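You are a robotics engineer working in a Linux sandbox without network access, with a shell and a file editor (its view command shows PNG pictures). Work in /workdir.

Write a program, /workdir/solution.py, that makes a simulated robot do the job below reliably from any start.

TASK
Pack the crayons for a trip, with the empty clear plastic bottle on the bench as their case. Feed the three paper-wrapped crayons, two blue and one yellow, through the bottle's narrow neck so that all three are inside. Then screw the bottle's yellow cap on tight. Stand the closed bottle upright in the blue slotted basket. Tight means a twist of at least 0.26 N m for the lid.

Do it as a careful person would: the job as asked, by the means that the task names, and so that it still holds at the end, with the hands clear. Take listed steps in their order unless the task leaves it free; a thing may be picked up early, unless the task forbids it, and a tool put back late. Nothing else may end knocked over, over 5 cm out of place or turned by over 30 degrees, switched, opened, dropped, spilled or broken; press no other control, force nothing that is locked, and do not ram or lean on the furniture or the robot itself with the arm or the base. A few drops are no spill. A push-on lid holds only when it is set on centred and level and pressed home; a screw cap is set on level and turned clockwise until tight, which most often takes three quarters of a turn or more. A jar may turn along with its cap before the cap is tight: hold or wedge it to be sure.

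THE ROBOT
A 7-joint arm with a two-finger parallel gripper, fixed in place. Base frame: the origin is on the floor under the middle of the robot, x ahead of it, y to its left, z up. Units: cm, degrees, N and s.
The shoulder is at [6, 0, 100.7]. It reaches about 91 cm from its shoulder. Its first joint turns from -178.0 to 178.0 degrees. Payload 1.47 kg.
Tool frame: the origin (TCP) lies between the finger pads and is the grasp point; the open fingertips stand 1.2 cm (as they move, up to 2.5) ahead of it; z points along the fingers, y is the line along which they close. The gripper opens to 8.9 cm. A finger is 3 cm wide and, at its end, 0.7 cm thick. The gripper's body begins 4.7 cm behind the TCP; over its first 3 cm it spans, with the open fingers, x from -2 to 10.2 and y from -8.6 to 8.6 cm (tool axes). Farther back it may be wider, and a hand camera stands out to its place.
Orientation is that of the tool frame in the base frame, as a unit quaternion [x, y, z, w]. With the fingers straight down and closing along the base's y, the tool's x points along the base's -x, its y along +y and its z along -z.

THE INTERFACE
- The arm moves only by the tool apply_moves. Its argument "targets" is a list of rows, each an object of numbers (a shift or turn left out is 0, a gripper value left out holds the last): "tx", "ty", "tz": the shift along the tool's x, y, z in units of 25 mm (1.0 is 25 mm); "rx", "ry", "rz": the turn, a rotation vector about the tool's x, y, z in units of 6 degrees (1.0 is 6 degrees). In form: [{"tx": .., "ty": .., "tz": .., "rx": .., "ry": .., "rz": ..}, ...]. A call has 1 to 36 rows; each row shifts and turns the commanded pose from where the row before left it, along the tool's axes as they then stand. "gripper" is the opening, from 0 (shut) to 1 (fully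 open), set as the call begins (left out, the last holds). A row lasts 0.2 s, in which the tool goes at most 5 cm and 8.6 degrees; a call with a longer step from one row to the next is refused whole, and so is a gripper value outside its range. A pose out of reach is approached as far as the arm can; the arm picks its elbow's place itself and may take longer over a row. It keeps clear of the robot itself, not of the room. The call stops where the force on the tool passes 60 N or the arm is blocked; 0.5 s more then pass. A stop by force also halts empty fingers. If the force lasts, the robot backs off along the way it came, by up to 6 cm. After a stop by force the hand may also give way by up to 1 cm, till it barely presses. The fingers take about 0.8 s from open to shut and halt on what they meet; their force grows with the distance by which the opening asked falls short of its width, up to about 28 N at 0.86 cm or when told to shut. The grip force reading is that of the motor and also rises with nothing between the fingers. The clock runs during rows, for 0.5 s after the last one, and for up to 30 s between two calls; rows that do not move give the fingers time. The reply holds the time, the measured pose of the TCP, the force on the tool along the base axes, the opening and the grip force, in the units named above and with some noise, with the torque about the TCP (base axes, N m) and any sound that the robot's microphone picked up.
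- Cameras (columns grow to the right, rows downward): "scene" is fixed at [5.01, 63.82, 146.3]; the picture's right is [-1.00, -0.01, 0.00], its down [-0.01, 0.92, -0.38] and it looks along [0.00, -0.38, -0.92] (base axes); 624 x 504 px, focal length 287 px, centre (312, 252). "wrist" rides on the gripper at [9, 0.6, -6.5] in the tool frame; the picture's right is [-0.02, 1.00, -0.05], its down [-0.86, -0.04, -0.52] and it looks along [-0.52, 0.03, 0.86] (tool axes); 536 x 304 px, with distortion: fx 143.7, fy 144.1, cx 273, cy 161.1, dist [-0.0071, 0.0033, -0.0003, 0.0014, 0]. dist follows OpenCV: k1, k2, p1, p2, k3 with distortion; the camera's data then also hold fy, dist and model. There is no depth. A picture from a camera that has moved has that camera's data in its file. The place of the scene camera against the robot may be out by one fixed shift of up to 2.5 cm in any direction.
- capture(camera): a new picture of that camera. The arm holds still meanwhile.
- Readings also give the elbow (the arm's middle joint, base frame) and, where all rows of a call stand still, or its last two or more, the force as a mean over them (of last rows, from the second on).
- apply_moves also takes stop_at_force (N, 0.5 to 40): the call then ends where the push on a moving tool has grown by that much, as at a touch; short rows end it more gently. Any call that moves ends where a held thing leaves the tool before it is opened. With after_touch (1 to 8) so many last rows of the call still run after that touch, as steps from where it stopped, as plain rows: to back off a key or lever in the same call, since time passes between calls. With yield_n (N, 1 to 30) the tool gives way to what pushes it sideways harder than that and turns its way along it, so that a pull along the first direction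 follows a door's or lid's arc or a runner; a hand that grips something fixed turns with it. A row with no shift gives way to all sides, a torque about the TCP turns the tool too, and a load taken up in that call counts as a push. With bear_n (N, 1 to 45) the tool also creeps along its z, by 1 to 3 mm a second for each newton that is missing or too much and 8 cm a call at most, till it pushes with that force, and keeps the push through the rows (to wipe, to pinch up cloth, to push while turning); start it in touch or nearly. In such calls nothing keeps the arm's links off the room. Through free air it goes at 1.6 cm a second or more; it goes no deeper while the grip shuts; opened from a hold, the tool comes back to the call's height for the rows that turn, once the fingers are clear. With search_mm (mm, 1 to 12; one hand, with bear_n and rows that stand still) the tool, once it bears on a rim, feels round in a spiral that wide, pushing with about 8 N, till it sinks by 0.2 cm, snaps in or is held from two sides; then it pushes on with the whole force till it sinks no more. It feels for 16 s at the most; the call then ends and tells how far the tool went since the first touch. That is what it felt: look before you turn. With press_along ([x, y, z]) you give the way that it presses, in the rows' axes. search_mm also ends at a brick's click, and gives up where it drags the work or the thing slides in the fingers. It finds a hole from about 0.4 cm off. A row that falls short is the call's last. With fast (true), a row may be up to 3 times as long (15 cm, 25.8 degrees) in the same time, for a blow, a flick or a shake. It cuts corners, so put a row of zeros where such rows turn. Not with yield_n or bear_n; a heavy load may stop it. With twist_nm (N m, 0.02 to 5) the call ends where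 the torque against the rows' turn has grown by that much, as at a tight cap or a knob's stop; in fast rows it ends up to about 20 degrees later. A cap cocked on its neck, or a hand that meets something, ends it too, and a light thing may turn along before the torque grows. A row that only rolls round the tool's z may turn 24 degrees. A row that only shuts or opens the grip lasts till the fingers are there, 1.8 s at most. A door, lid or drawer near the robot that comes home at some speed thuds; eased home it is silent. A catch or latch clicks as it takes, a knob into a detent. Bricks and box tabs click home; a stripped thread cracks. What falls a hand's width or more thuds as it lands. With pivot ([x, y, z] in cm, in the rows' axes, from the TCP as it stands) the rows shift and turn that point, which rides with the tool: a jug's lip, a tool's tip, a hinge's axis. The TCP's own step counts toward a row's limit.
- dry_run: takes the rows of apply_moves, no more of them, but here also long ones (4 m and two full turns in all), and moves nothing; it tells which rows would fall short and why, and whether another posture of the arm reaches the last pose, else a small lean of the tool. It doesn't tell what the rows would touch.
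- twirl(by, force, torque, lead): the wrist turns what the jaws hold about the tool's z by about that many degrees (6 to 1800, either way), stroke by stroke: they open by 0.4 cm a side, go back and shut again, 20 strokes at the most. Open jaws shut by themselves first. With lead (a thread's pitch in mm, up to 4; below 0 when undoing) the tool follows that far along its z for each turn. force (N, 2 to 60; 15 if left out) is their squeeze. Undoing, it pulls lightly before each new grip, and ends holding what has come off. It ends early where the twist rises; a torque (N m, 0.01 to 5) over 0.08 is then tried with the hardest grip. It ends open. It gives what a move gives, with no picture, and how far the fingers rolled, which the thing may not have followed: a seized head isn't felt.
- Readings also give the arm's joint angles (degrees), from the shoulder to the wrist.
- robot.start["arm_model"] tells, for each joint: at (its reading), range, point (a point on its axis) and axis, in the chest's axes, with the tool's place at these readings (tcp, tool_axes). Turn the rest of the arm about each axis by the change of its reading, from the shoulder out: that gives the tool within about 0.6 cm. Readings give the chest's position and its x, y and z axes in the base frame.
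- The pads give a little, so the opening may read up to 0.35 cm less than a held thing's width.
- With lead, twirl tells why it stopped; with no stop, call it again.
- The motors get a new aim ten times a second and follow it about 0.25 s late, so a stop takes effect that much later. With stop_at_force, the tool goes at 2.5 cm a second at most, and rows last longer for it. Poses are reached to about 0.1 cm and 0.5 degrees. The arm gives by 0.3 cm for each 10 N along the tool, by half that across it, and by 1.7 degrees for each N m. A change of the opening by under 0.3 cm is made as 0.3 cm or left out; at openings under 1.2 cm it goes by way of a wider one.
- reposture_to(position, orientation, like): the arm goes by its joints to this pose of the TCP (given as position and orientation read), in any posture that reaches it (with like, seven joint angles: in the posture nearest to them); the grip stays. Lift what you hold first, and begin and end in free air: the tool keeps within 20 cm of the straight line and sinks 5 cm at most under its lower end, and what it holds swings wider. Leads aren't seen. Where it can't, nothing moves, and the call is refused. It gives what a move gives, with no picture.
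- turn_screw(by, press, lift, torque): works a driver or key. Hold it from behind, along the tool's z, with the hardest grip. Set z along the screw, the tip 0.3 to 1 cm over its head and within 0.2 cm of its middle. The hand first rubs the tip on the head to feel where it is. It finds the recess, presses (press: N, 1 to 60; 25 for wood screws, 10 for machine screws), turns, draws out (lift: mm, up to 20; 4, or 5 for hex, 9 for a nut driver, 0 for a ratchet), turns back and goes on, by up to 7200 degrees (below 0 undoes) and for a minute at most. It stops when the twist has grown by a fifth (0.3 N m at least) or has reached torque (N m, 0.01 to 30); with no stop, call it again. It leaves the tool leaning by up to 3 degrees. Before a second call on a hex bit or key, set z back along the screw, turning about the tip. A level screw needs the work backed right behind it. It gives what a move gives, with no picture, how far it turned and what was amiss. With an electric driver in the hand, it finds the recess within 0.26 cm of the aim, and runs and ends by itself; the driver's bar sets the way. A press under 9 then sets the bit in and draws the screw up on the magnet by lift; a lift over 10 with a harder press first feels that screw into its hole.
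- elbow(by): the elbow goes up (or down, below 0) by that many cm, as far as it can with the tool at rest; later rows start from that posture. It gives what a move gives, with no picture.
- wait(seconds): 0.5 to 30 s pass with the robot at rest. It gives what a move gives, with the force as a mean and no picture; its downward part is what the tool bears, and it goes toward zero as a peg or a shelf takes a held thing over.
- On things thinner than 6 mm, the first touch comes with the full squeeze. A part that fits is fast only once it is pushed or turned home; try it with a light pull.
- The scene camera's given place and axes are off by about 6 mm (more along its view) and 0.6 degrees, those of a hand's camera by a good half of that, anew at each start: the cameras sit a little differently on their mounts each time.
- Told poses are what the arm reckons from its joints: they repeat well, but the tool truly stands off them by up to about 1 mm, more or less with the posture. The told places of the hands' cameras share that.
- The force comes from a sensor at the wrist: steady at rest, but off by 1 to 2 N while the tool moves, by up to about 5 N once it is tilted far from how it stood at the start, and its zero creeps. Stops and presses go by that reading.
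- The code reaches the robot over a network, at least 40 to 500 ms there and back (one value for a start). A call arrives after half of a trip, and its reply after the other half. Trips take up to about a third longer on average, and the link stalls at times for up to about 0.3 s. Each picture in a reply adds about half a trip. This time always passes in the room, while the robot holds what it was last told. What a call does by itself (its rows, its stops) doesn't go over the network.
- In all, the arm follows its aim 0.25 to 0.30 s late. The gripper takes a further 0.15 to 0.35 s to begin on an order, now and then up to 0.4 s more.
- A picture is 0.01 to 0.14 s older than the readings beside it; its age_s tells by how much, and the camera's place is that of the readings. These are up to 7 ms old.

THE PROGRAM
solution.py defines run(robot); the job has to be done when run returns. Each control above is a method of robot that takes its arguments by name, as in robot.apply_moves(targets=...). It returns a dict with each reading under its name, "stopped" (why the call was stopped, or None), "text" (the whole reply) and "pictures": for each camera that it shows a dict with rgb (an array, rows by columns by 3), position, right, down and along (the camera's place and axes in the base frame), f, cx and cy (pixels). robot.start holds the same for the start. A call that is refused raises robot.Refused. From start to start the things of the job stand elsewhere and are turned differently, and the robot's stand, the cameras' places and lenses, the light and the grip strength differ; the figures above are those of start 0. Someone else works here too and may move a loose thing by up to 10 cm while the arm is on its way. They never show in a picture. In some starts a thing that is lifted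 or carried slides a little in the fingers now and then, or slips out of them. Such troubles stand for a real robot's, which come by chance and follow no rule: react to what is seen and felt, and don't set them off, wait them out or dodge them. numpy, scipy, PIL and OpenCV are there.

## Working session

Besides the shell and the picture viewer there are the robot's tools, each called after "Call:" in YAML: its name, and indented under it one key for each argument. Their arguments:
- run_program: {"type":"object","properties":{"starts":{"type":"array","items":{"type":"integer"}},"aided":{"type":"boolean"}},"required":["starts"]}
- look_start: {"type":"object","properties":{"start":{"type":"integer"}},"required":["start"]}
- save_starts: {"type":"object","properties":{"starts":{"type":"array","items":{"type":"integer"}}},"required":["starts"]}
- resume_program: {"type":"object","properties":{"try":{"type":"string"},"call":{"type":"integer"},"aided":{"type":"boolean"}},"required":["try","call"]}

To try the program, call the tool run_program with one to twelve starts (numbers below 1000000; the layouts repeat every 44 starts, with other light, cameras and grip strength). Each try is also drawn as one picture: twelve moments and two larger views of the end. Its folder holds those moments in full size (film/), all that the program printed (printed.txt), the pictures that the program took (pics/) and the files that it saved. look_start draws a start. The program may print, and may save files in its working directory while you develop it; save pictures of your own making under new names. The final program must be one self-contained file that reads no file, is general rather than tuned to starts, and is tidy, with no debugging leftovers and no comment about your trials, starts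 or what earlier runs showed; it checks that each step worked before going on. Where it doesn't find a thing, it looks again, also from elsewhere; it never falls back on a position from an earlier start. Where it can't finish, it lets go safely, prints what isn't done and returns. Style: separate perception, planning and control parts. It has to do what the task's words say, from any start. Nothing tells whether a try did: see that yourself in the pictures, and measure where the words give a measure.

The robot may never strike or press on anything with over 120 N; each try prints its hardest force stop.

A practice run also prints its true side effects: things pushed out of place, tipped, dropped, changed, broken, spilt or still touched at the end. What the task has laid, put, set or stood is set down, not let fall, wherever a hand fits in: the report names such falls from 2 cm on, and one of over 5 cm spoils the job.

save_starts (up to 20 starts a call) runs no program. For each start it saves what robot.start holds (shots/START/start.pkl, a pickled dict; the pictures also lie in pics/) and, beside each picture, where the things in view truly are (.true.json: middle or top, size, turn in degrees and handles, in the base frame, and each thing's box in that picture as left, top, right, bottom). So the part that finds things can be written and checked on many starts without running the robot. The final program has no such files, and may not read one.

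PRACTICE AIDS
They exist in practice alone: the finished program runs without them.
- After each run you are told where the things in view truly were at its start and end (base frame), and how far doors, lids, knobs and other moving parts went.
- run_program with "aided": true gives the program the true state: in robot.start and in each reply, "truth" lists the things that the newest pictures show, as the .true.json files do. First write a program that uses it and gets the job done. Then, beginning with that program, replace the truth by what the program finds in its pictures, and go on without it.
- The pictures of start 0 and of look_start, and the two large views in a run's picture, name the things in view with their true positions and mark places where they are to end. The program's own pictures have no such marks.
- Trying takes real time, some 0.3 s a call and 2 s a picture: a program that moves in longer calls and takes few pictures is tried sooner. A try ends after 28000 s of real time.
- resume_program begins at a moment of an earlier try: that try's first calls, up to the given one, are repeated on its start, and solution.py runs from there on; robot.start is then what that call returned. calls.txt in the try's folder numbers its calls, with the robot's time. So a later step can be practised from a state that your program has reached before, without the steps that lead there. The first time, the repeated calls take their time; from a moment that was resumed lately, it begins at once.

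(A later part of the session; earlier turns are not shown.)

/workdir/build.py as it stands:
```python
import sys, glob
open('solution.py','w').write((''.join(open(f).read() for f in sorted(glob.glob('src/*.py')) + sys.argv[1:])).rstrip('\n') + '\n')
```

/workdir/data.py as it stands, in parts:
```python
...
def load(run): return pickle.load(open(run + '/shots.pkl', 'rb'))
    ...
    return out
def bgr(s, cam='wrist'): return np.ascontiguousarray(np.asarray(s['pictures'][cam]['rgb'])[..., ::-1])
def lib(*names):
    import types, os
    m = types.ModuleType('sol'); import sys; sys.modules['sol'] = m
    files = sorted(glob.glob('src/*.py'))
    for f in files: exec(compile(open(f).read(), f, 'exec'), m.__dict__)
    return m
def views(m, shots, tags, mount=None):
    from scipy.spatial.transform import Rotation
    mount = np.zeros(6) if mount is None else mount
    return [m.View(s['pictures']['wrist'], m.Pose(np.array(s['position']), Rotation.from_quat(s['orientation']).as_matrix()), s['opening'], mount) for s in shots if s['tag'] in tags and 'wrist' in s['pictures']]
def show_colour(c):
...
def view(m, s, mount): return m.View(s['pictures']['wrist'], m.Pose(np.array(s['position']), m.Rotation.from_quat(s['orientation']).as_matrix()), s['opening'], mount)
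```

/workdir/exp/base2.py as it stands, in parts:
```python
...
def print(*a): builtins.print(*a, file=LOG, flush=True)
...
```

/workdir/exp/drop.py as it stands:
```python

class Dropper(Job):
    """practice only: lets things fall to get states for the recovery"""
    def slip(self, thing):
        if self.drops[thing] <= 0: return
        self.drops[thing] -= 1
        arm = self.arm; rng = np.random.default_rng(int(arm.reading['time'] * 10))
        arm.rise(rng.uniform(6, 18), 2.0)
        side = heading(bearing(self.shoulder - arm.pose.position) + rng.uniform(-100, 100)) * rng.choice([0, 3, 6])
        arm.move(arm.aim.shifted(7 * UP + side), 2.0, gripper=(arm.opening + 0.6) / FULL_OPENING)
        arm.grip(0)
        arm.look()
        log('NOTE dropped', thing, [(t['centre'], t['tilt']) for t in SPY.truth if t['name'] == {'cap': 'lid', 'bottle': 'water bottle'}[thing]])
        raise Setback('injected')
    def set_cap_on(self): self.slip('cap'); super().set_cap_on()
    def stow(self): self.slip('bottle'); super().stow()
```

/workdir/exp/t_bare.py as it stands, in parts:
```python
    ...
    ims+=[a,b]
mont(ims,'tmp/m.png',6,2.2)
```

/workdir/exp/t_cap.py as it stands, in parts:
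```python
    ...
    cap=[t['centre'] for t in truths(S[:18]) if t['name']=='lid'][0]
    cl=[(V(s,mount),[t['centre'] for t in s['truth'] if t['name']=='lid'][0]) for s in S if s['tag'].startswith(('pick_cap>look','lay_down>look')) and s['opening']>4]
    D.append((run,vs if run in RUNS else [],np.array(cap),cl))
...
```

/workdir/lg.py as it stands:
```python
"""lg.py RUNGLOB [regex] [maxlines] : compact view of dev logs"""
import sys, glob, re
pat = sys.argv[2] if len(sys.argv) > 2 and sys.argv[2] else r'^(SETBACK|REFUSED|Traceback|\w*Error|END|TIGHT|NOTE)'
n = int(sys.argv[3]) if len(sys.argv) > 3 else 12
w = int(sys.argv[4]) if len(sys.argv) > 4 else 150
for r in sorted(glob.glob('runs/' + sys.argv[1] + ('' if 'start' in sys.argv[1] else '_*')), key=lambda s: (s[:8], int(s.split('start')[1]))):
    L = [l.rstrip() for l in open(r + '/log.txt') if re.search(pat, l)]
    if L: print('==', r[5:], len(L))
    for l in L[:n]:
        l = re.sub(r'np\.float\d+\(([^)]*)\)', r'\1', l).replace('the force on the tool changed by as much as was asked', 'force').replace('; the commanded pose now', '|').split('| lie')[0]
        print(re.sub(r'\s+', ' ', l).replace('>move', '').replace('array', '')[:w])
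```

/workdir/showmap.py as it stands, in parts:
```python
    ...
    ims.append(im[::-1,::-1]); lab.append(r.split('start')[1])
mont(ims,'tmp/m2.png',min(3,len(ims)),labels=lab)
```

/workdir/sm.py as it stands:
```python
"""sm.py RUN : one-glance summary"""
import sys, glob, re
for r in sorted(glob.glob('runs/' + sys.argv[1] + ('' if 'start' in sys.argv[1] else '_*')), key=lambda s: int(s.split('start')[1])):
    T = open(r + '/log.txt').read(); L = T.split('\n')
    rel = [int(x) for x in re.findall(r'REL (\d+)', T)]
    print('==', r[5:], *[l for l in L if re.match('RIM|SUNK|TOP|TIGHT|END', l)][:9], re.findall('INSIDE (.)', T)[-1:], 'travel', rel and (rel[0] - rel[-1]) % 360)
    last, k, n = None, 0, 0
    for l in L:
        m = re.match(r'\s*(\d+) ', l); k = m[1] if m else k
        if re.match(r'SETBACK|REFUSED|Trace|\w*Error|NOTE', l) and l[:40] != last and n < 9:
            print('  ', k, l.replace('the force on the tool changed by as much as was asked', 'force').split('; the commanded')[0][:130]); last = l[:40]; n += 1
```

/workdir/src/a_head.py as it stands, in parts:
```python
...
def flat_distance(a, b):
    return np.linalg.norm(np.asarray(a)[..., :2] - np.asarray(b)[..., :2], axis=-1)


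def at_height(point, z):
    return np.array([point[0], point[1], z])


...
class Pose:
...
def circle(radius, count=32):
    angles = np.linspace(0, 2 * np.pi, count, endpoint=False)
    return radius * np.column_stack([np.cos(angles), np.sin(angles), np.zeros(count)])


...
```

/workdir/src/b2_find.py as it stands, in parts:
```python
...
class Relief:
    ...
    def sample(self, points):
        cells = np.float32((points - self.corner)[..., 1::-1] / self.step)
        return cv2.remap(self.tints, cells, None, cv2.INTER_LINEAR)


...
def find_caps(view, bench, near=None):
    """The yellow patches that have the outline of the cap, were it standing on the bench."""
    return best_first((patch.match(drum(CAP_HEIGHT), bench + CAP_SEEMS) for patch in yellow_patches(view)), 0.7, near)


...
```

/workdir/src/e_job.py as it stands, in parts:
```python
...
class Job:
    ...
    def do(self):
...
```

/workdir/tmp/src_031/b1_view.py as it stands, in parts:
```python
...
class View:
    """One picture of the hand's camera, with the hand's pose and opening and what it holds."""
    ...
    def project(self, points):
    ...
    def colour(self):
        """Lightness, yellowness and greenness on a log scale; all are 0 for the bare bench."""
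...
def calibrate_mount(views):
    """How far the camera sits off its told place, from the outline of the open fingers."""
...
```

Call:
run_program:
  starts: [1020,1021,1025,1029,1030,1031]
  aided: true

```text
start 1020: the program ran to its end; ended at 493 s after 289 calls; force stops 0; side effects: bottle/cap was dropped, not set down; picture: runs/061_start1020/film.png
truly, at the start (base frame, cm): crayon middle [37.4, 61.0, 75.5], turned 144.0 degrees; bottle top [40.1, 18.7, 75.5], turned -78.0 degrees; crayon middle [37.3, 36.2, 75.5], turned 133.0 degrees; crayon middle [57.1, 33.3, 75.5], turned 76.0 degrees; water bottle middle [40.1, 18.7, 85.7], turned -78.0 degrees; waste basket middle [65.1, -5.0, 85.6], turned 1.0 degrees; lid middle [50.2, 4.0, 75.7], turned -45.0 degrees
truly, at the end (base frame, cm): crayon middle [37.4, 61.0, 75.5], turned 144.0 degrees; bottle top [40.1, 18.7, 75.5], turned -78.0 degrees; crayon middle [37.3, 36.2, 75.5], turned 133.0 degrees; water bottle middle [40.1, 18.7, 85.7], turned -78.0 degrees; waste basket middle [65.1, -5.0, 85.6], turned 1.0 degrees; lid middle [44.5, -4.6, 75.7], turned 119.0 degrees; paper ball middle [65.4, 14.9, 77.2], turned -103.0 degrees; paper ball middle [74.4, -22.2, 76.9], turned -45.0 degrees
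Giving up: injected.
Not done: the cap isn't on the bottle; the cap wasn't felt to take 0.26 N m; the closed bottle isn't seen to stand in the basket.

start 1021: the program ran to its end; ended at 450 s after 287 calls; force stops 0; side effects: bottle/cap was dropped, not set down; picture: runs/061_start1021/film.png
truly, at the start (base frame, cm): crayon middle [19.8, 33.7, 75.8], turned 57.0 degrees; bottle top [33.2, 41.0, 75.8], turned 166.0 degrees; crayon middle [16.8, 56.4, 75.8], turned -33.0 degrees; crayon middle [31.3, 32.5, 75.8], turned 128.0 degrees; water bottle middle [33.2, 41.0, 86.1], turned 166.0 degrees; blue waste basket top [54.4, 28.8, 75.8], turned 29.0 degrees; lid middle [38.7, 28.5, 76.1], turned 30.0 degrees; paper ball middle [41.9, 39.5, 77.7], turned -33.0 degrees; waste basket middle [54.4, 28.8, 85.9], turned 29.0 degrees
truly, at the end (base frame, cm): crayon middle [19.8, 33.7, 75.8], turned 57.0 degrees; bottle top [33.2, 41.0, 75.8], turned 166.0 degrees; crayon middle [16.8, 56.4, 75.8], turned -33.0 degrees; crayon middle [31.3, 32.5, 75.8], turned 128.0 degrees; water bottle middle [33.2, 41.0, 86.1], turned 166.0 degrees; blue waste basket top [54.4, 28.8, 75.8], turned 29.0 degrees; waste basket middle [54.4, 28.8, 85.9], turned 29.0 degrees; lid middle [38.5, 14.2, 76.1], turned 56.0 degrees; paper ball middle [41.9, 39.5, 77.7], turned -33.0 degrees
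truly, parts that move: spray bottle trigger turns from 0 (shut) to 20 (open) degrees: -0 at the start, -0 to -0 on the way, -0 at the end
Giving up: injected.
Not done: the cap isn't on the bottle; the cap wasn't felt to take 0.26 N m; the closed bottle isn't seen to stand in the basket.

start 1025: the program ran to its end; ended at 385 s after 288 calls; force stops 0; side effects: bottle/cap was dropped, not set down; picture: runs/061_start1025/film.png
truly, at the start (base frame, cm): crayon middle [15.6, 38.8, 77.4], turned 111.0 degrees; crayon middle [7.4, 49.3, 77.4], turned -4.0 degrees; crayon middle [29.7, 56.4, 77.4], turned 25.0 degrees; water bottle middle [28.3, 35.0, 87.6], turned -129.0 degrees; waste basket middle [55.1, 30.0, 87.5], turned 34.0 degrees
truly, at the end (base frame, cm): 
Giving up: injected.
Not done: the cap isn't on the bottle; the cap wasn't felt to take 0.26 N m; the closed bottle isn't seen to stand in the basket.

start 1029: the program ran to its end; ended at 273 s after 215 calls; force stops 0; side effects: none; picture: runs/061_start1029/film.png
truly, at the start (base frame, cm): crayon middle [16.1, 45.9, 76.0], turned 88.0 degrees; crayon middle [8.6, 78.8, 76.0], turned -168.0 degrees; crayon middle [31.2, 52.3, 76.0], turned -75.0 degrees; water bottle middle [26.7, 41.2, 86.3], turned 78.0 degrees
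truly, at the end (base frame, cm): crayon middle [16.1, 45.9, 76.0], turned 88.0 degrees; crayon middle [8.6, 78.8, 76.0], turned -168.0 degrees; crayon middle [31.2, 52.3, 76.0], turned -75.0 degrees; water bottle middle [26.7, 41.2, 86.3], turned 78.0 degrees; blue waste basket top [60.3, 38.5, 76.0], turned 132.0 degrees; paper ball middle [68.3, 23.0, 77.6], turned -7.0 degrees
Giving up: the hand has no clear way to the cap.
Not done: the cap isn't on the bottle; the cap wasn't felt to take 0.26 N m; the closed bottle isn't seen to stand in the basket.

start 1030: the program ran to its end; ended at 448 s after 292 calls; force stops 0; side effects: bottle/cap was dropped, not set down; picture: runs/061_start1030/film.png
truly, at the start (base frame, cm): crayon middle [48.0, 32.7, 76.0], turned 136.0 degrees; bottle top [34.2, 25.8, 76.0], turned 16.0 degrees; crayon middle [39.5, 14.0, 76.0], turned 173.0 degrees; crayon middle [43.6, 53.7, 76.0], turned -144.0 degrees; water bottle middle [34.2, 25.8, 86.3], turned 16.0 degrees
truly, at the end (base frame, cm): crayon middle [48.0, 32.7, 76.0], turned 136.0 degrees; bottle top [34.2, 25.8, 76.0], turned 16.0 degrees; crayon middle [39.5, 14.0, 76.0], turned 173.0 degrees; crayon middle [43.6, 53.7, 76.0], turned -144.0 degrees; water bottle middle [34.2, 25.8, 86.3], turned 16.0 degrees; lid middle [47.4, 27.8, 76.3], turned 128.0 degrees; paper ball middle [62.3, 14.7, 77.7], turned -72.0 degrees; outer folded bag strip middle [69.2, 27.7, 76.8], its own corners [[58.3, 33.2, 75.6], [58.9, 21.2, 75.6], [69.6, 21.7, 75.7], [69.0, 33.7, 75.7]], 37% lying open; waste basket middle [61.5, -6.9, 86.1], turned 7.0 degrees; bin bag roll middle [71.2, 27.8, 77.5], turned -87.0 degrees; inner folded bag strip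 middle [71.2, 27.8, 77.3], its own corners [[69.1, 33.7, 75.7], [69.7, 21.7, 75.7], [71.8, 21.8, 75.7], [71.2, 33.8, 75.7]], 15% lying open; green basket's bag middle [68.0, 49.8, 89.5]; green basket's bag drawstring middle [68.6, 50.3, 89.8]; waste basket middle [68.0, 49.7, 86.1], turned 3.0 degrees; orange peel middle [67.9, 49.7, 83.7], turned 73.0 degrees; orange peel middle [77.1, 16.7, 76.3], turned 10.0 degrees
truly, parts that move: spray bottle trigger turns from 0 (shut) to 20 (open) degrees: -0 at the start, -0 to -0 on the way, -0 at the end
Giving up: injected.
Not done: the cap isn't on the bottle; the cap wasn't felt to take 0.26 N m; the closed bottle isn't seen to stand in the basket.

start 1031: the program ran to its end; ended at 427 s after 309 calls; force stops 0; side effects: bottle/cap was dropped, not set down; picture: runs/061_start1031/film.png
truly, at the start (base frame, cm): crayon middle [31.4, 25.9, 76.1], turned 17.0 degrees; bottle top [36.1, 41.6, 76.1], turned 151.0 degrees; crayon middle [13.5, 61.7, 76.1], turned 52.0 degrees; crayon middle [26.0, 33.3, 76.1], turned 2.0 degrees; water bottle middle [36.1, 41.6, 86.3], turned 151.0 degrees; waste basket middle [55.9, 31.6, 86.2], turned 46.0 degrees; lid middle [42.6, 26.0, 76.3], turned 63.0 degrees; paper ball middle [51.8, 45.8, 77.9], turned -75.0 degrees; outer folded bag strip middle [41.5, 60.8, 76.9], its own corners [[29.5, 58.5, 75.7], [37.3, 49.4, 75.7], [45.5, 56.3, 75.7], [37.7, 65.4, 75.7]], 37% lying open; bin bag roll middle [43.0, 62.1, 77.6], turned -50.0 degrees; inner folded bag strip middle [43.0, 62.1, 77.3], its own corners [[37.7, 65.5, 75.7], [45.5, 56.4, 75.7], [47.1, 57.8, 75.8], [39.4, 66.9, 75.8]], 15% lying open; orange peel middle [58.9, 50.9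, 76.3], turned 52.0 degrees
truly, at the end (base frame, cm): 
Giving up: injected.
Not done: the cap isn't on the bottle; the cap wasn't felt to take 0.26 N m; the closed bottle isn't seen to stand in the basket.
```

```bash
cd /workdir && python3 - <<'E'
from data import *
for r in sorted(glob.glob('runs/061_*')):
    S=load(r); last=None; out=[]
    for i,s in enumerate(S):
        for t in s.get('truth',[]):
            if t['name']=='lid':
                k=(tuple(np.round(t['centre'],1).tolist()),t['tilt'])
                if k!=last and 'take' not in s['tag']: out.append((i,s['tag'].split('>')[-2][:6],*k)); last=k
    print(r[5:],*out)
E
grep -h SETBACK runs/061*/log.txt | grep -v injected | cut -c1-120
```

```text
061_start1020 (6, 'survey', (50.2, 4.0, 75.7), 0) (17, 'survey', (100.2, -1.9, 86.7), 0) (18, 'survey', (50.2, 4.0, 75.7), 0) (18, 'survey', (100.2, -1.9, 86.7), 0) (19, 'pick_c', (50.2, 4.0, 75.7), 0) (21, 'slip', (50.1, 3.9, 75.7), 180) (41, 'survey', (100.2, -1.9, 86.7), 0) (41, 'survey', (50.1, 3.9, 75.7), 180) (44, 'slip', (49.2, 4.8, 75.7), 180) (63, 'survey', (100.2, -1.9, 86.7), 0) (63, 'survey', (49.2, 4.8, 75.7), 180) (64, 'survey', (100.2, -1.9, 86.7), 0) (64, 'survey', (49.2, 4.8, 75.7), 180) (67, 'slip', (51.4, 2.0, 75.7), 180) (86, 'survey', (100.2, -1.9, 86.7), 0) (87, 'survey', (51.4, 2.0, 75.7), 180) (87, 'survey', (100.2, -1.9, 86.7), 0) (88, 'pick_c', (51.4, 2.0, 75.7), 180) (90, 'lay_do', (44.7, -6.6, 75.7), 180) (93, 'slip', (45.4, -6.6, 75.7), 180) (113, 'survey', (100.2, -1.9, 86.7), 0) (114, 'pick_c', (45.4, -6.6, 75.7), 180) (116, 'slip', (44.5, -4.6, 75.7), 180)
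061_start1021 (7, 'survey', (38.7, 28.5, 76.1), 0) (15, 'survey', (76.5, 59.3, 87.0), 0) (16, 'survey', (38.7, 28.5, 76.1), 0) (16, 'survey', (76.5, 59.3, 87.0), 0) (19, 'pick_c', (38.7, 28.5, 76.1), 0) (21, 'lay_do', (40.4, 17.6, 76.1), 0) (24, 'slip', (39.1, 19.3, 76.1), 0) (41, 'survey', (76.5, 59.3, 87.0), 0) (43, 'survey', (39.1, 19.3, 76.1), 0) (47, 'slip', (38.2, 18.4, 76.1), 180) (64, 'survey', (76.5, 59.3, 87.0), 0) (65, 'survey', (38.2, 18.4, 76.1), 180) (70, 'slip', (38.7, 16.9, 76.1), 180) (87, 'survey', (76.5, 59.3, 87.0), 0) (88, 'survey', (38.7, 16.9, 76.1), 180) (110, 'survey', (76.5, 59.3, 87.0), 0) (116, 'slip', (38.5, 14.2, 76.1), 180)
061_start1025 (7, 'survey', (43.1, 38.0, 77.6), 0) (15, 'survey', (81.4, 56.2, 88.6), 0) (16, 'survey', (43.1, 38.0, 77.6), 0) (16, 'survey', (81.4, 56.2, 88.6), 0) (19, 'pick_c', (43.1, 38.0, 77.6), 0) (21, 'lay_do', (37.6, 28.6, 77.6), 0) (47, 'slip', (38.2, 25.9, 77.6), 0) (64, 'survey', (81.4, 56.2, 88.6), 0) (64, 'survey', (38.2, 25.9, 77.6), 0) (65, 'survey', (81.4, 56.2, 88.6), 0) (65, 'survey', (38.2, 25.9, 77.6), 0) (70, 'slip', (36.7, 16.2, 77.6), 0) (87, 'survey', (81.4, 56.2, 88.6), 0) (88, 'survey', (36.7, 16.2, 77.6), 0) (93, 'slip', (35.5, 10.6, 77.6), 180) (111, 'survey', (81.4, 56.2, 88.6), 0) (114, 'pick_c', (35.5, 10.6, 77.6), 180)
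061_start1029 (8, 'survey', (43.9, 39.1, 76.3), 0) (21, 'slip', (50.4, 40.8, 76.3), 180) (39, 'survey', (85.6, 58.4, 87.2), 0) (40, 'survey', (50.4, 40.8, 76.3), 180) (58, 'survey', (85.6, 58.4, 87.2), 0) (59, 'survey', (50.4, 40.8, 76.3), 180) (59, 'survey', (85.6, 58.4, 87.2), 0) (71, 'survey', (50.4, 40.8, 76.3), 180) (99, 'survey', (85.6, 58.4, 87.2), 0) (100, 'survey', (50.4, 40.8, 76.3), 180)
061_start1030 (6, 'survey', (54.0, 9.7, 76.3), 0) (18, 'survey', (102.5, 3.1, 87.2), 0) (19, 'pick_c', (54.0, 9.7, 76.3), 0) (21, 'slip', (56.5, 11.1, 76.3), 0) (41, 'survey', (102.5, 3.1, 87.2), 0) (42, 'pick_c', (56.5, 11.1, 76.3), 0) (44, 'slip', (55.0, 9.4, 76.3), 180) (63, 'survey', (102.5, 3.1, 87.2), 0) (64, 'survey', (55.0, 9.4, 76.3), 180) (90, 'slip', (63.3, 23.1, 76.3), 0) (110, 'survey', (102.5, 3.1, 87.2), 0) (111, 'pick_c', (63.3, 23.1, 76.3), 0) (113, 'lay_do', (47.2, 22.0, 76.3), 0) (116, 'slip', (47.4, 27.8, 76.3), 180)
061_start1031 (7, 'survey', (42.6, 26.0, 76.3), 0) (21, 'lay_do', (48.5, 5.8, 76.3), 0) (24, 'slip', (56.4, 12.5, 76.3), 0) (42, 'survey', (86.7, 58.5, 87.3), 0) (43, 'survey', (56.4, 12.5, 76.3), 0) (47, 'slip', (56.9, 19.1, 76.3), 180) (70, 'lay_do', (48.7, 9.0, 76.3), 180) (73, 'slip', (46.3, 7.4, 76.3), 0) (96, 'slip', (51.3, 6.6, 76.3), 180) (114, 'survey', (86.7, 58.5, 87.3), 0) (115, 'survey', (51.3, 6.6, 76.3), 180)
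SETBACK the hand has no clear way to the cap | None
SETBACK the hand has no clear way to the cap | None
SETBACK the hand has no clear way to the cap | None
SETBACK the hand has no clear way to the cap | None
```

```bash
cd /workdir && cat data.py | head -40; python3 - <<'E'
from data import *
import cv2
L=lib()
tiles=[]
for r in sorted(glob.glob('runs/061_*')):
    S=load(r); got={}
    for i,s in enumerate(S):
        if s['tag'].endswith('pick_cap>look'):
            t=[t for t in s['truth'] if t['name']=='lid' and t['centre'][2]<80][0]
            got.setdefault(t['tilt'],[]).append((i,t))
    for k in (0,180):
        for i,t in (got.get(k,[])*2)[:2]:
            s=S[i]; v=L.View(s['pictures']['wrist'],L.Pose(np.array(s['position']),L.Rotation.from_quat(s['orientation']).as_matrix()),s['opening'],np.zeros(6))
            u=v.project(np.array(t['centre'])).astype(int)
            im=np.asarray(s['pictures']['wrist']['rgb'])[u[1]-30:u[1]+30,u[0]-30:u[0]+30,::-1]
            im=cv2.resize(im,None,fx=3,fy=3,interpolation=cv2.INTER_CUBIC); cv2.putText(im,'%s %d'%(r[-4:],k),(2,12),0,0.45,(0,0,255)); tiles.append(im)
while len(tiles)%8: tiles.append(tiles[0]*0)
cv2.imwrite('tmp/m.png',np.vstack([np.hstack(tiles[i:i+8]) for i in range(0,len(tiles),8)]))
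E
```

```text
import pickle, glob, numpy as np, cv2
np.set_printoptions(precision=2, suppress=True, linewidth=170)
RUNS = sorted(glob.glob('runs/013_*') + glob.glob('runs/014_*'), key=lambda s: int(s.split('start')[1]))
def load(run): return pickle.load(open(run + '/shots.pkl', 'rb'))
def truths(shots):
    out = []
    for s in shots:
        for t in s.get('truth') or []:
            if 'centre' not in t: continue
            if not any(o['name'] == t['name'] and np.linalg.norm(np.subtract(o['centre'], t['centre'])) < 0.5 for o in out): out.append(t)
    return out
def bgr(s, cam='wrist'): return np.ascontiguousarray(np.asarray(s['pictures'][cam]['rgb'])[..., ::-1])
def lib(*names):
    import types, os
    m = types.ModuleType('sol'); import sys; sys.modules['sol'] = m
    files = sorted(glob.glob('src/*.py'))
    for f in files: exec(compile(open(f).read(), f, 'exec'), m.__dict__)
    return m
def views(m, shots, tags, mount=None):
    from scipy.spatial.transform import Rotation
    mount = np.zeros(6) if mount is None else mount
    return [m.View(s['pictures']['wrist'], m.Pose(np.array(s['position']), Rotation.from_quat(s['orientation']).as_matrix()), s['opening'], mount) for s in shots if s['tag'] in tags and 'wrist' in s['pictures']]
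def show_colour(c):
    L, Y, G = np.moveaxis(np.nan_to_num(c, nan=-0.0), -1, 0)
    b = L - 2 * Y / 3; r = L + Y / 3 - G / 2; g = L + Y / 3 + G / 2
    im = np.clip(np.exp(np.dstack([b, g, r])) * 160, 0, 255).astype(np.uint8)
    im[np.isnan(c[..., 0])] = (80, 0, 80)
    return im
def sets(pat='*'):
    for f in sorted(glob.glob('tmp/set_%s.pkl' % pat), key=lambda s: int(s.split('start')[1][:-4])):
        yield f.split('start')[1][:-4], pickle.load(open(f, 'rb'))
def view(m, s, mount): return m.View(s['pictures']['wrist'], m.Pose(np.array(s['position']), m.Rotation.from_quat(s['orientation']).as_matrix()), s['opening'], mount)Traceback (most recent call last):
  File "<stdin>", line 9, in <module>
IndexError: list index out of range
```

View /workdir/tmp/m.png

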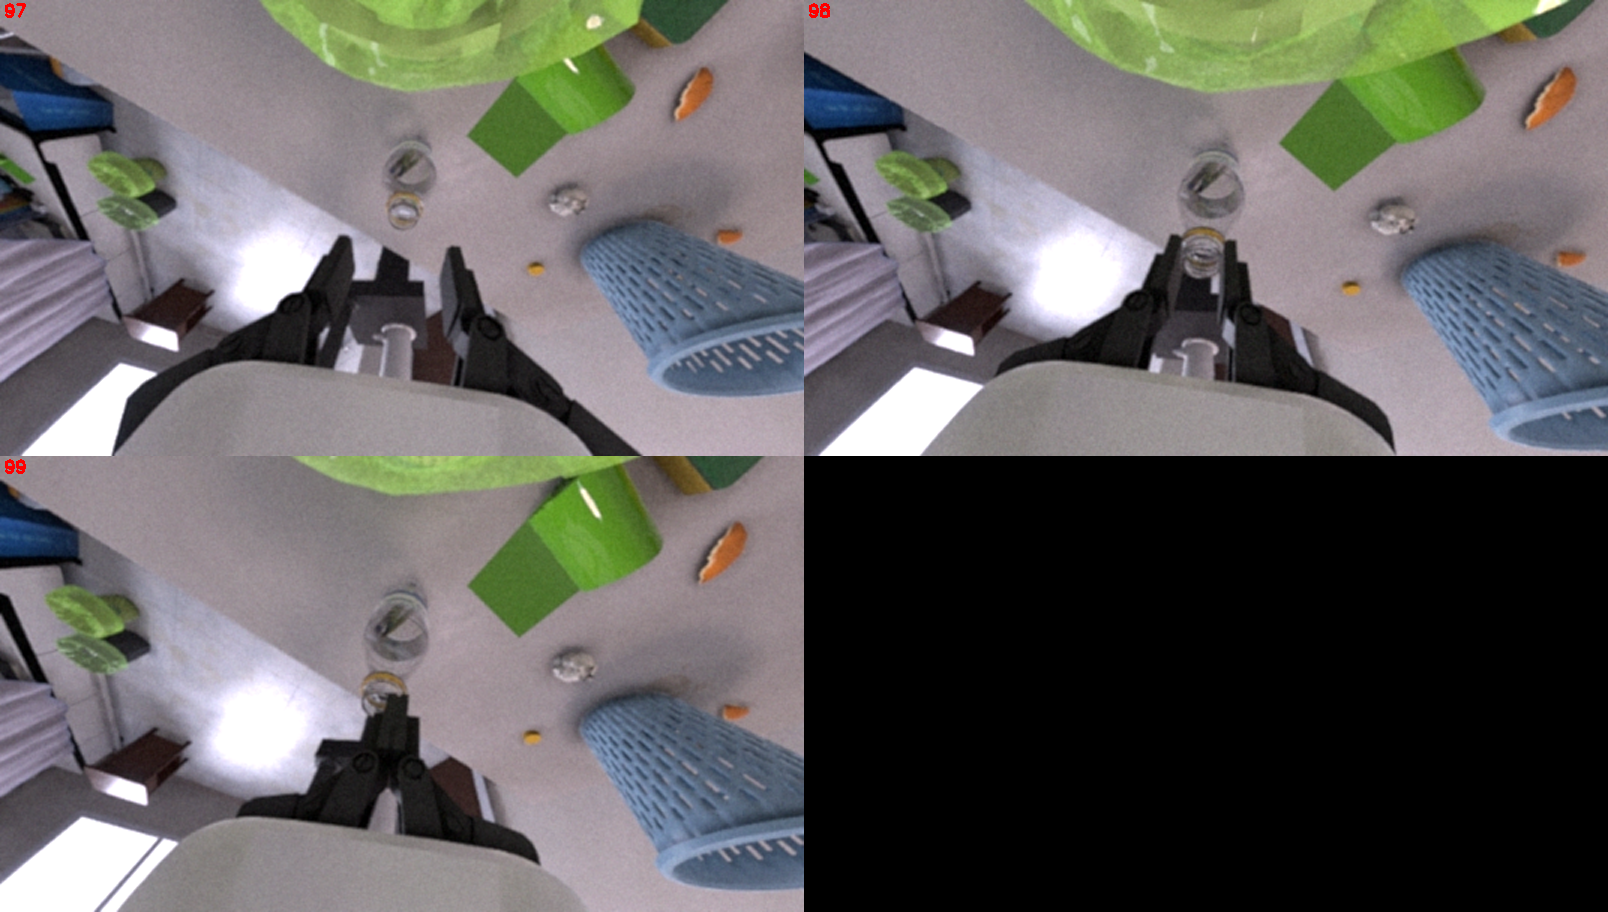

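```bash
cd /workdir && cat > exp/capset.py <<'E'
import sys; sys.path.insert(0,'.')
from data import *
L=lib(); out=[]
for r in sorted(sum((glob.glob('runs/%s_*'%a) for a in sys.argv[1:]),[])):
    S=load(r); mount=L.calibrate_mount([view(L,s,np.zeros(6)) for s in S[:19]]); t=None
    for i,s in enumerate(S):
        ts=[t for t in s['truth'] if t['name']=='lid' and t['centre'][2]<80]
        if s['tag'].endswith('pick_cap>look'):
            ts=ts or [t for t in S[i+1]['truth'] if t['name']=='lid' and t['centre'][2]<80]
            if ts: out.append((r[5:],i,s,mount,ts[0]))
            else: print('no truth',r,i)
pickle.dump(out,open('tmp/capset.pkl','wb')); print(len(out))
E
python3 exp/capset.py 058 059 060 061; python3 - <<'E'
from data import *
L=lib(); tiles=[]
D=pickle.load(open('tmp/capset.pkl','rb'))
D=[d for d in D if d[0].startswith('061')]
for r,i,s,mount,t in sorted(D,key=lambda d:d[4]['tilt']):
    v=view(L,s,mount); u=v.project(np.array(t['centre'])).astype(int)
    im=np.asarray(s['pictures']['wrist']['rgb'])[u[1]-26:u[1]+26,u[0]-26:u[0]+26,::-1]
    im=cv2.resize(im,None,fx=3,fy=3,interpolation=cv2.INTER_CUBIC); cv2.putText(im,'%s %d'%(r[-4:],t['tilt']),(2,12),0,0.45,(0,0,255)); tiles.append(im)
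while len(tiles)%8: tiles.append(tiles[0]*0)
cv2.imwrite('tmp/m2.png',np.vstack([np.hstack(tiles[i:i+8]) for i in range(0,len(tiles),8)]))
E
```

```text
65
```

View /workdir/tmp/m2.png

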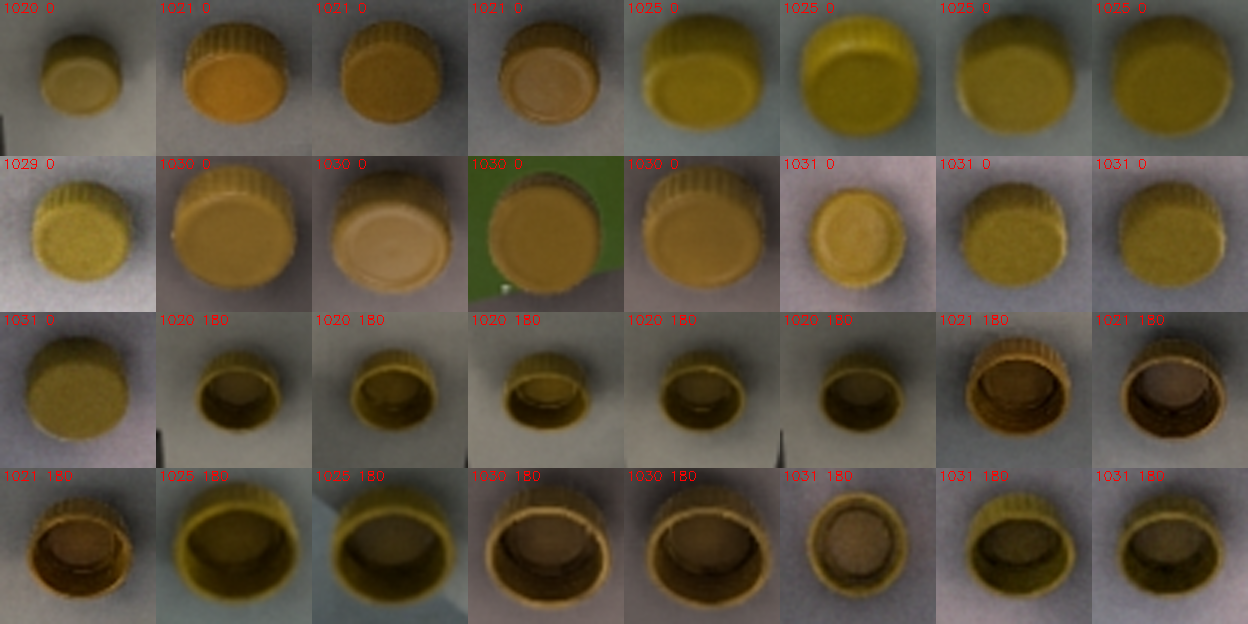

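```bash
cd /workdir && python3 - <<'E'
from data import *
L=lib()
D=pickle.load(open('tmp/capset.pkl','rb')); R={0:[],180:[]}
for r,i,s,mount,t in D:
    v=view(L,s,mount); c=np.array(t['centre']); bench=c[2]-0.66
    f=L.find_caps(v,bench,c)
    if not f: print('none',r,i); continue
    top=L.at_height(f[0].place,bench+L.CAP_HEIGHT)
    im=v.colour@[1,1/3,0]
    rings=v.sample(im.astype(np.float32),top+np.array([L.circle(q) for q in (0.3,0.6,0.9,1.1,1.3,1.4,1.5)]))
    R[t['tilt']].append((np.median(rings[4:].max(0))-np.percentile(rings[:4],20), np.median(rings[5])-np.percentile(rings[:4],20),np.median(rings[5]-rings[3]), np.ptp(np.percentile(rings[:4],[10,90])), f[0].score, L.flat_distance(f[0].place,c)))
for k,a in R.items(): a=np.array(a); print(k,len(a)); print(np.percentile(a,[0,5,50,95,100],axis=0))
E
cat > exp/dropbottle.py <<'E'

MOST_SETBACKS = 5
def _run(robot):
    job = Dropper(robot); job.drops = {'cap': 0, 'bottle': 4}
    job.do()
E
python3 build.py exp/dev.py exp/drop.py exp/dropbottle.py
```

```text
0 50
[[-0.04 -0.13 -0.11  0.03  0.88  0.02]
 [-0.02 -0.1  -0.1   0.04  0.89  0.04]
 [ 0.03  0.01 -0.02  0.06  0.92  0.09]
 [ 0.12  0.09  0.05  0.14  0.95  0.19]
 [ 0.15  0.14  0.09  0.18  0.98  0.24]]
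180 15
[[0.56 0.46 0.34 0.47 0.79 0.02]
 [0.68 0.58 0.35 0.47 0.87 0.03]
 [0.96 0.86 0.52 0.58 0.93 0.15]
 [1.12 1.02 0.65 0.77 0.95 0.2 ]
 [1.13 1.03 0.66 0.81 0.95 0.21]]
```

Call:
run_program:
  starts: [1012,1013,1015,1018,1019,1039,1040,1041]
  aided: true

```text
start 1012: the program ran to its end; ended at 659 s after 490 calls; force stops 0; side effects: bottle tipped; bottle was dropped, not set down; picture: runs/062_start1012/film.png
truly, at the start (base frame, cm): crayon middle [16.7, 66.3, 76.3], turned 179.0 degrees; bottle top [31.7, 35.3, 76.3], turned -170.0 degrees; crayon middle [7.4, 58.5, 76.3], turned -131.0 degrees; crayon middle [21.2, 41.7, 76.3], turned 116.0 degrees; water bottle middle [31.7, 35.3, 86.6], turned -170.0 degrees; waste basket middle [55.1, 45.0, 86.5], turned 50.0 degrees; lid middle [41.7, 39.6, 76.6], turned 31.0 degrees
truly, at the end (base frame, cm): crayon middle [10.5, 53.8, 77.2], turned 134.0 degrees; bottle top [18.2, 45.9, 79.1], turned -134.0 degrees; crayon middle [12.5, 52.5, 76.7], turned 135.0 degrees; crayon middle [12.0, 51.3, 76.7], turned 135.0 degrees; water bottle middle [11.0, 53.2, 79.0], turned -134.0 degrees
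Giving up: the bottle isn't to be seen.
Not done: the closed bottle isn't seen to stand in the basket.

start 1013: the program ran to its end; ended at 749 s after 497 calls; force stops 0; side effects: bottle/cap was dropped, not set down; picture: runs/062_start1013/film.png
truly, at the start (base frame, cm): crayon middle [16.5, 40.0, 75.7], turned 126.0 degrees; bottle top [38.1, 34.0, 75.7], turned 140.0 degrees; crayon middle [4.9, 55.4, 75.7], turned -87.0 degrees; crayon middle [39.2, 46.1, 75.7], turned 13.0 degrees; water bottle middle [38.1, 34.0, 86.0], turned 140.0 degrees; green basket's bag middle [24.2, 83.1, 89.2]; green basket's bag drawstring middle [24.3, 83.9, 89.5]; lid middle [40.4, 41.6, 76.0], turned 19.0 degrees
truly, at the end (base frame, cm): crayon middle [60.2, 39.6, 80.3], turned -89.0 degrees; crayon middle [59.1, 39.8, 80.0], turned -154.0 degrees; crayon middle [59.6, 39.1, 80.0], turned 15.0 degrees; water bottle middle [59.3, 39.7, 86.4], turned -88.0 degrees; lid middle [59.3, 39.7, 96.7], turned -42.0 degrees; waste basket middle [59.0, 39.6, 85.9], turned 51.0 degrees; paper ball middle [71.6, 28.6, 77.2], turned 3.0 degrees; paper ball middle [43.3, 53.0, 77.5], turned 11.0 degrees; orange peel middle [76.7, 41.0, 75.9], turned -164.0 degrees; orange peel middle [58.9, 61.5, 76.0], turned 70.0 degrees
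truly, parts that move: light switch rocker turns from -7 (shut) to 7 (open) degrees: 7 at the start, 7 to 7 on the way, 7 at the end
Done; the cap took a twist of at least 0.32 N m.

start 1015: the program ran to its end; ended at 897 s after 578 calls; force stops 0; side effects: bottle tipped; bottle was dropped, not set down; bottle/cap was dropped, not set down; picture: runs/062_start1015/film.png
truly, at the start (base frame, cm): crayon middle [25.5, 52.7, 77.4], turned 2.0 degrees; bottle top [36.9, 24.8, 77.4], turned 95.0 degrees; crayon middle [9.2, 64.7, 77.4], turned -11.0 degrees; crayon middle [29.4, 41.6, 77.4], turned 18.0 degrees; water bottle middle [36.9, 24.8, 87.6], turned 95.0 degrees; blue waste basket top [62.5, 29.0, 77.4], turned 41.0 degrees
truly, at the end (base frame, cm): blue waste basket top [62.5, 29.0, 77.4], turned 41.0 degrees
Giving up: the bottle isn't to be seen.
Not done: the closed bottle isn't seen to stand in the basket.

start 1018: the program ran to its end; ended at 662 s after 478 calls; force stops 0; side effects: bottle tipped; bottle was dropped, not set down; bottle/cap was dropped, not set down; picture: runs/062_start1018/film.png
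truly, at the start (base frame, cm): crayon middle [48.5, 19.7, 76.9], turned -115.0 degrees; bottle top [61.4, 28.3, 76.9], turned 118.0 degrees; crayon middle [48.3, 52.7, 76.9], turned 165.0 degrees; crayon middle [50.4, 40.2, 76.9], turned -31.0 degrees; water bottle middle [61.4, 28.3, 87.2], turned 118.0 degrees
truly, at the end (base frame, cm): crayon middle [48.0, 30.6, 77.3], turned 106.0 degrees; bottle top [49.9, 24.1, 79.7], turned -164.0 degrees; crayon middle [48.3, 32.3, 77.4], turned -74.0 degrees; water bottle middle [46.9, 33.9, 79.6], turned -164.0 degrees; blue waste basket top [72.2, -12.6, 76.9], turned -11.0 degrees; waste basket middle [72.2, -12.6, 87.1], turned -11.0 degrees; paper ball middle [79.0, -28.0, 78.7], turned 6.0 degrees; orange peel middle [88.0, -24.0, 77.1], turned 127.0 degrees; paper ball middle [93.0, -10.6, 78.9], turned -35.0 degrees; kitchen roll middle [102.8, -22.4, 87.9], turned 12.0 degrees; paper ball middle [79.1, 6.6, 78.8], turned -82.0 degrees; lid middle [105.9, -12.0, 88.1], turned 83.0 degrees; paper cup middle [99.1, -1.8, 82.5], turned -42.0 degrees; orange peel middle [88.8, 5.6, 77.3], turned -14.0 degrees
Giving up: the bottle isn't to be seen.
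Not done: the closed bottle isn't seen to stand in the basket.

start 1019: the program ran to its end; ended at 852 s after 540 calls; force stops 0; side effects: bottle was dropped, not set down; bottle/cap was dropped, not set down; picture: runs/062_start1019/film.png
truly, at the start (base frame, cm): crayon middle [32.3, 32.7, 75.8], turned 42.0 degrees; bottle top [29.7, 55.6, 75.8], turned 130.0 degrees; crayon middle [19.4, 47.2, 75.8], turned -144.0 degrees; crayon middle [0.4, 61.7, 75.8], turned -159.0 degrees; water bottle middle [29.7, 55.6, 86.1], turned 130.0 degrees; blue waste basket top [53.1, 40.6, 75.8], turned 33.0 degrees
truly, at the end (base frame, cm): crayon middle [15.5, 44.1, 79.7], turned -123.0 degrees; crayon middle [16.7, 44.4, 80.1], turned -175.0 degrees; crayon middle [16.8, 43.1, 80.2], turned 136.0 degrees; water bottle middle [16.0, 43.9, 86.1], turned -15.0 degrees; blue waste basket top [53.1, 40.6, 75.8], turned 33.0 degrees; lid middle [16.0, 43.9, 96.4], turned 93.0 degrees
Giving up: injected.
Not done: the closed bottle isn't seen to stand in the basket.

start 1039: the program ran to its end; ended at 920 s after 605 calls; force stops 0; side effects: none; picture: runs/062_start1039/film.png
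truly, at the start (base frame, cm): crayon middle [9.2, 64.7, 75.7], turned 70.0 degrees; bottle top [35.2, 33.9, 75.7], turned 60.0 degrees; crayon middle [28.8, 49.8, 75.7], turned 153.0 degrees; crayon middle [13.8, 68.4, 75.7], turned -62.0 degrees; water bottle middle [35.2, 33.9, 85.9], turned 60.0 degrees
truly, at the end (base frame, cm): crayon middle [57.2, 40.9, 80.0], turned -151.0 degrees; bottle top [56.9, 41.7, 76.1], turned 18.0 degrees; crayon middle [56.8, 41.8, 80.1], turned 138.0 degrees; crayon middle [56.2, 41.2, 80.2], turned -61.0 degrees; water bottle middle [56.9, 41.7, 86.3], turned 18.0 degrees; blue waste basket top [56.6, 41.5, 75.7], turned 60.0 degrees; lid middle [56.9, 41.7, 96.7], turned -32.0 degrees; waste basket middle [56.6, 41.5, 85.8], turned 60.0 degrees; paper ball middle [70.7, 32.7, 77.1], turned 46.0 degrees; orange peel middle [73.9, 44.9, 75.9], turned 140.0 degrees; paper ball middle [44.8, 62.2, 77.5], turned -35.0 degrees; orange peel middle [49.9, 68.5, 75.9], turned 34.0 degrees
Done; the cap took a twist of at least 0.31 N m.

start 1040: the program ran to its end; ended at 708 s after 482 calls; force stops 0; side effects: bottle/cap was dropped, not set down; picture: runs/062_start1040/film.png
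truly, at the start (base frame, cm): crayon middle [20.8, 63.9, 76.0], turned -127.0 degrees; crayon middle [28.3, 50.3, 76.0], turned -29.0 degrees; crayon middle [6.8, 62.6, 76.0], turned -161.0 degrees; water bottle middle [36.8, 30.0, 86.3], turned 31.0 degrees
truly, at the end (base frame, cm): crayon middle [56.8, 32.8, 80.5], turned 63.0 degrees; bottle top [56.5, 32.9, 76.4], turned -32.0 degrees; crayon middle [55.4, 32.5, 80.9], turned 35.0 degrees; crayon middle [56.7, 33.9, 80.8], turned -80.0 degrees; water bottle middle [56.5, 32.9, 86.7], turned -32.0 degrees; lid middle [56.5, 32.9, 97.0], turned -69.0 degrees; waste basket middle [56.2, 32.7, 86.2], turned 45.0 degrees
Done; the cap took a twist of at least 0.46 N m.

start 1041: the program ran to its end; ended at 250 s after 196 calls; force stops 0; side effects: none; picture: runs/062_start1041/film.png
truly, at the start (base frame, cm): crayon middle [15.9, 69.8, 76.3], turned 74.0 degrees; bottle top [36.7, 28.0, 76.3], turned 178.0 degrees; crayon middle [22.3, 41.2, 76.3], turned 117.0 degrees; water bottle middle [36.7, 28.0, 86.5], turned 178.0 degrees; waste basket middle [59.3, 31.6, 86.4], turned 52.0 degrees
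truly, at the end (base frame, cm): crayon middle [16.1, 59.5, 76.3], turned 95.0 degrees; bottle top [36.7, 28.0, 76.3], turned 178.0 degrees; crayon middle [35.0, 28.6, 80.9], turned 166.0 degrees; crayon middle [36.7, 28.1, 80.9], turned -92.0 degrees; water bottle middle [36.7, 28.0, 86.5], turned 178.0 degrees; green basket's bag middle [30.7, 81.2, 89.7]; waste basket middle [30.9, 81.2, 86.4], turned 40.0 degrees; orange peel middle [30.8, 81.1, 83.9], turned 111.0 degrees; green basket's bag drawstring middle [30.9, 82.1, 90.0]; wad of stained kitchen paper middle [31.0, 81.3, 79.8], turned 125.0 degrees; outer folded bag strip middle [45.2, 64.5, 77.0], its own corners [[33.2, 62.2, 75.9], [41.0, 53.0, 75.9], [49.2, 60.0, 75.9], [41.4, 69.1, 75.9]], 37% lying open; bin bag roll middle [46.7, 65.8, 77.8], turned -50.0 degrees; inner folded bag strip middle [46.7, 65.8, 77.5], its own corners [[41.4, 69.2, 75.9], [49.2, 60.0, 75.9], [50.9, 61.4, 76.0], [43.1, 70.5, 76.0]], 15% lying open; lid middle [45.5, 36.9, 76.5], turned 16.0 degrees; paper ball middle [54.0, 48.3, 78.1], turned 20.0 degrees; sponge middle [56.7, 70.0, 77.5]
Giving up: the arm was stopped on its way.
Not done: crayons not in the bottle: blue; the cap isn't on the bottle; the cap wasn't felt to take 0.26 N m; the closed bottle isn't seen to stand in the basket.
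```

```bash
cd /workdir && python3 sm.py 062 | grep -v "injected" | cut -c1-170; python3 lg.py 062_start1041 "^( ?[89][0-9]|10[0-9]) |^PLAN|^LOW|SETB" 50 200 | tail -36
```

```text
== 062_start1012 RIM -0.03 SUNK 0.63 TOP -0.03 TIGHT 0.46 END [] True 0.46 False 6 ['3'] travel 271
   49 SETBACK the fingers missed the crayon | None
   159 NOTE cramped the cap 74.33 6.06
   329 NOTE dropped bottle [([11.0, 53.2, 79.0], 90)]
   330 SETBACK the bottle isn't to be seen | None
== 062_start1013 RIM -0.0 SUNK 0.63 TOP -0.05 TIGHT 0.32 END [] True 0.32 True 4 ['3'] travel 270
   273 NOTE dropped bottle [([38.2, 34.2, 86.0], 1)]
   326 NOTE dropped bottle [([37.6, 33.8, 86.0], 0)]
   379 NOTE dropped bottle [([35.9, 32.6, 86.0], 0)]
   432 NOTE dropped bottle [([36.0, 32.9, 86.0], 0)]
== 062_start1015 RIM -0.02 SUNK 0.63 TOP -0.02 TIGHT 0.24 TOP -0.04 TIGHT 0.28 TIGHT 0.12 END [] True 0.28 False 6 ['3'] travel 270
   364 NOTE dropped bottle [([35.0, 23.8, 87.6], 0)]
   417 NOTE dropped bottle [([35.2, 47.0, 4.1], 90)]
   418 SETBACK the bottle isn't to be seen | None
== 062_start1018 RIM -0.02 SUNK 0.63 TOP -0.03 TIGHT 0.32 END [] True 0.32 False 6 ['3'] travel 270
   264 NOTE dropped bottle [([48.1, 21.6, 87.2], 0)]
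   317 NOTE dropped bottle [([46.9, 33.9, 79.6], 90)]
   318 SETBACK the bottle isn't to be seen | None
== 062_start1019 RIM -0.01 SUNK 0.65 TOP -0.04 TIGHT 0.38 END [] True 0.38 False 6 ['3'] travel 270
   110 SETBACK the crayon slipped | None
   380 NOTE dropped bottle [([16.8, 43.9, 86.1], 0)]
   433 NOTE dropped bottle [([16.0, 43.5, 86.1], 0)]
   486 NOTE dropped bottle [([16.0, 43.6, 86.1], 0)]
   539 NOTE dropped bottle [([16.0, 43.9, 86.1], 0)]
== 062_start1039 RIM -0.0 SUNK 0.65 TOP -0.05 TIGHT 0.31 TOP 0.0 TIGHT 0.28 TIGHT 0.23 END [] True 0.31 True 4 ['3'] travel 271
   381 NOTE dropped bottle [([34.5, 32.2, 85.9], 0)]
   434 NOTE dropped bottle [([33.2, 33.6, 85.9], 0)]
   487 NOTE dropped bottle [([33.3, 33.8, 85.9], 0)]
   540 NOTE dropped bottle [([33.4, 34.1, 85.9], 0)]
== 062_start1040 RIM -0.02 SUNK 0.67 TOP -0.1 TIGHT 0.46 END [] True 0.46 True 4 ['3'] travel 269
   258 NOTE dropped bottle [([36.2, 29.8, 86.3], 0)]
   311 NOTE dropped bottle [([35.7, 28.8, 86.3], 0)]
   364 NOTE dropped bottle [([34.4, 29.9, 86.3], 0)]
   417 NOTE dropped bottle [([32.4, 30.8, 86.3], 0)]
== 062_start1041 END ['blue'] False 0.0 False 6 ['2'] travel []
   95 REFUSED feed_crayon>go_to>swing reposture_to it found no way there; nothing moved
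   100 SETBACK the arm was stopped on its way | None
   101 REFUSED feed_crayon>go_to>swing reposture_to it found no way there; nothing moved
   106 SETBACK the arm was stopped on its way | None
   107 REFUSED lay_down>go_to>swing reposture_to it found no way there; nothing moved
   114 SETBACK the arm was stopped on its way | None
   115 REFUSED lay_down>go_to>swing reposture_to it found no way there; nothing moved
   122 SETBACK the arm was stopped on its way | None
   123 REFUSED lay_down>go_to>swing reposture_to it found no way there; nothing moved
 89 shot 29 pick_crayon>look
 90 159.7 pick_crayon [15.4 66.69 79.45] F [ 0. -0.3 0.1] Mz 0.0 op 3.01
 91 162.1 pick_crayon>touch_down [15.37 66.69 78.53] F [-0.1 -0.3 0.2] Mz -0.01 op 3.01 stopped in row 9: force
 92 163.8 pick_crayon>take>grip [15.46 66.72 78.56] F [-0.5 0. 0.6] Mz -0.07 op 0.8
 93 shot 30 pick_crayon>take>look HELD crayon [ 0.05 -0. 3.99] tilt 1
PLAN the bottle 0.28
 94 165.8 go_to>withdraw [15.46 66.6 82.5 ] F [-0.3 -0.3 -0.7] Mz -0.02 op 0.8
 95 168.6 go_to>withdraw [ 16.39 56.05 108.52] F [-0.4 0. -0.3] Mz -0.04 op 0.8
 96 169.9 feed_crayon>go_to>swing>rest [ 16.39 56.08 108.49] F [-0.6 -0.2 -0.4] Mz -0.07 op 0.8
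 97 171.2 feed_crayon>go_to>swing>rest [ 16.39 56.08 108.49] F [-0.6 -0.1 -0.3] Mz -0.07 op 0.8
 98 172.5 feed_crayon>go_to>swing>rest [ 16.39 56.08 108.49] F [-0.6 0. -0.5] Mz -0.06 op 0.8
 99 173.8 feed_crayon>go_to>swing>rest [ 16.39 56.08 108.49] F [-0.6 -0.1 -0.4] Mz -0.06 op 0.8
100 175.2 feed_crayon>go_to>swing>rest [ 16.39 56.08 108.49] F [-0.5 0.1 -0.4] Mz -0.06 op 0.8
SETBACK the arm was stopped on its way | None
101 shot 31 look HELD crayon [-0.04 -0.03 4.1 ] tilt 2
PLAN the bottle 0.34
102 176.9 feed_crayon>go_to>swing>rest [ 16.39 56.08 108.49] F [-0.5 0. -0.4] Mz -0.06 op 0.8
103 178.2 feed_crayon>go_to>swing>rest [ 16.39 56.08 108.49] F [-0.6 0.1 -0.4] Mz -0.07 op 0.8
104 179.5 feed_crayon>go_to>swing>rest [ 16.39 56.08 108.49] F [-0.5 0. -0.5] Mz -0.04 op 0.8
105 180.8 feed_crayon>go_to>swing>rest [ 16.39 56.08 108.49] F [-0.6 -0.1 -0.3] Mz -0.07 op 0.8
106 182.1 feed_crayon>go_to>swing>rest [ 16.39 56.08 108.49] F [-0.5 0. -0.4] Mz -0.05 op 0.8
SETBACK the arm was stopped on its way | None
107 shot 32 look HELD crayon [-0.04 -0.03 4.1 ] tilt 2
LOW None
PLAN a free spot 5.41
108 183.9 lay_down>go_to>swing>rest [ 16.39 56.08 108.49] F [-0.5 0. -0.5] Mz -0.05 op 0.8
109 185.3 lay_down>go_to>swing>rest [ 16.39 56.08 108.49] F [-0.5 0. -0.4] Mz -0.06 op 0.8
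SETBACK the arm was stopped on its way | None
LOW None
PLAN a free spot 5.41
SETBACK the arm was stopped on its way | None
LOW None
PLAN a free spot 5.41
SETBACK the arm was stopped on its way | None
LOW None
PLAN a free spot 5.41
```

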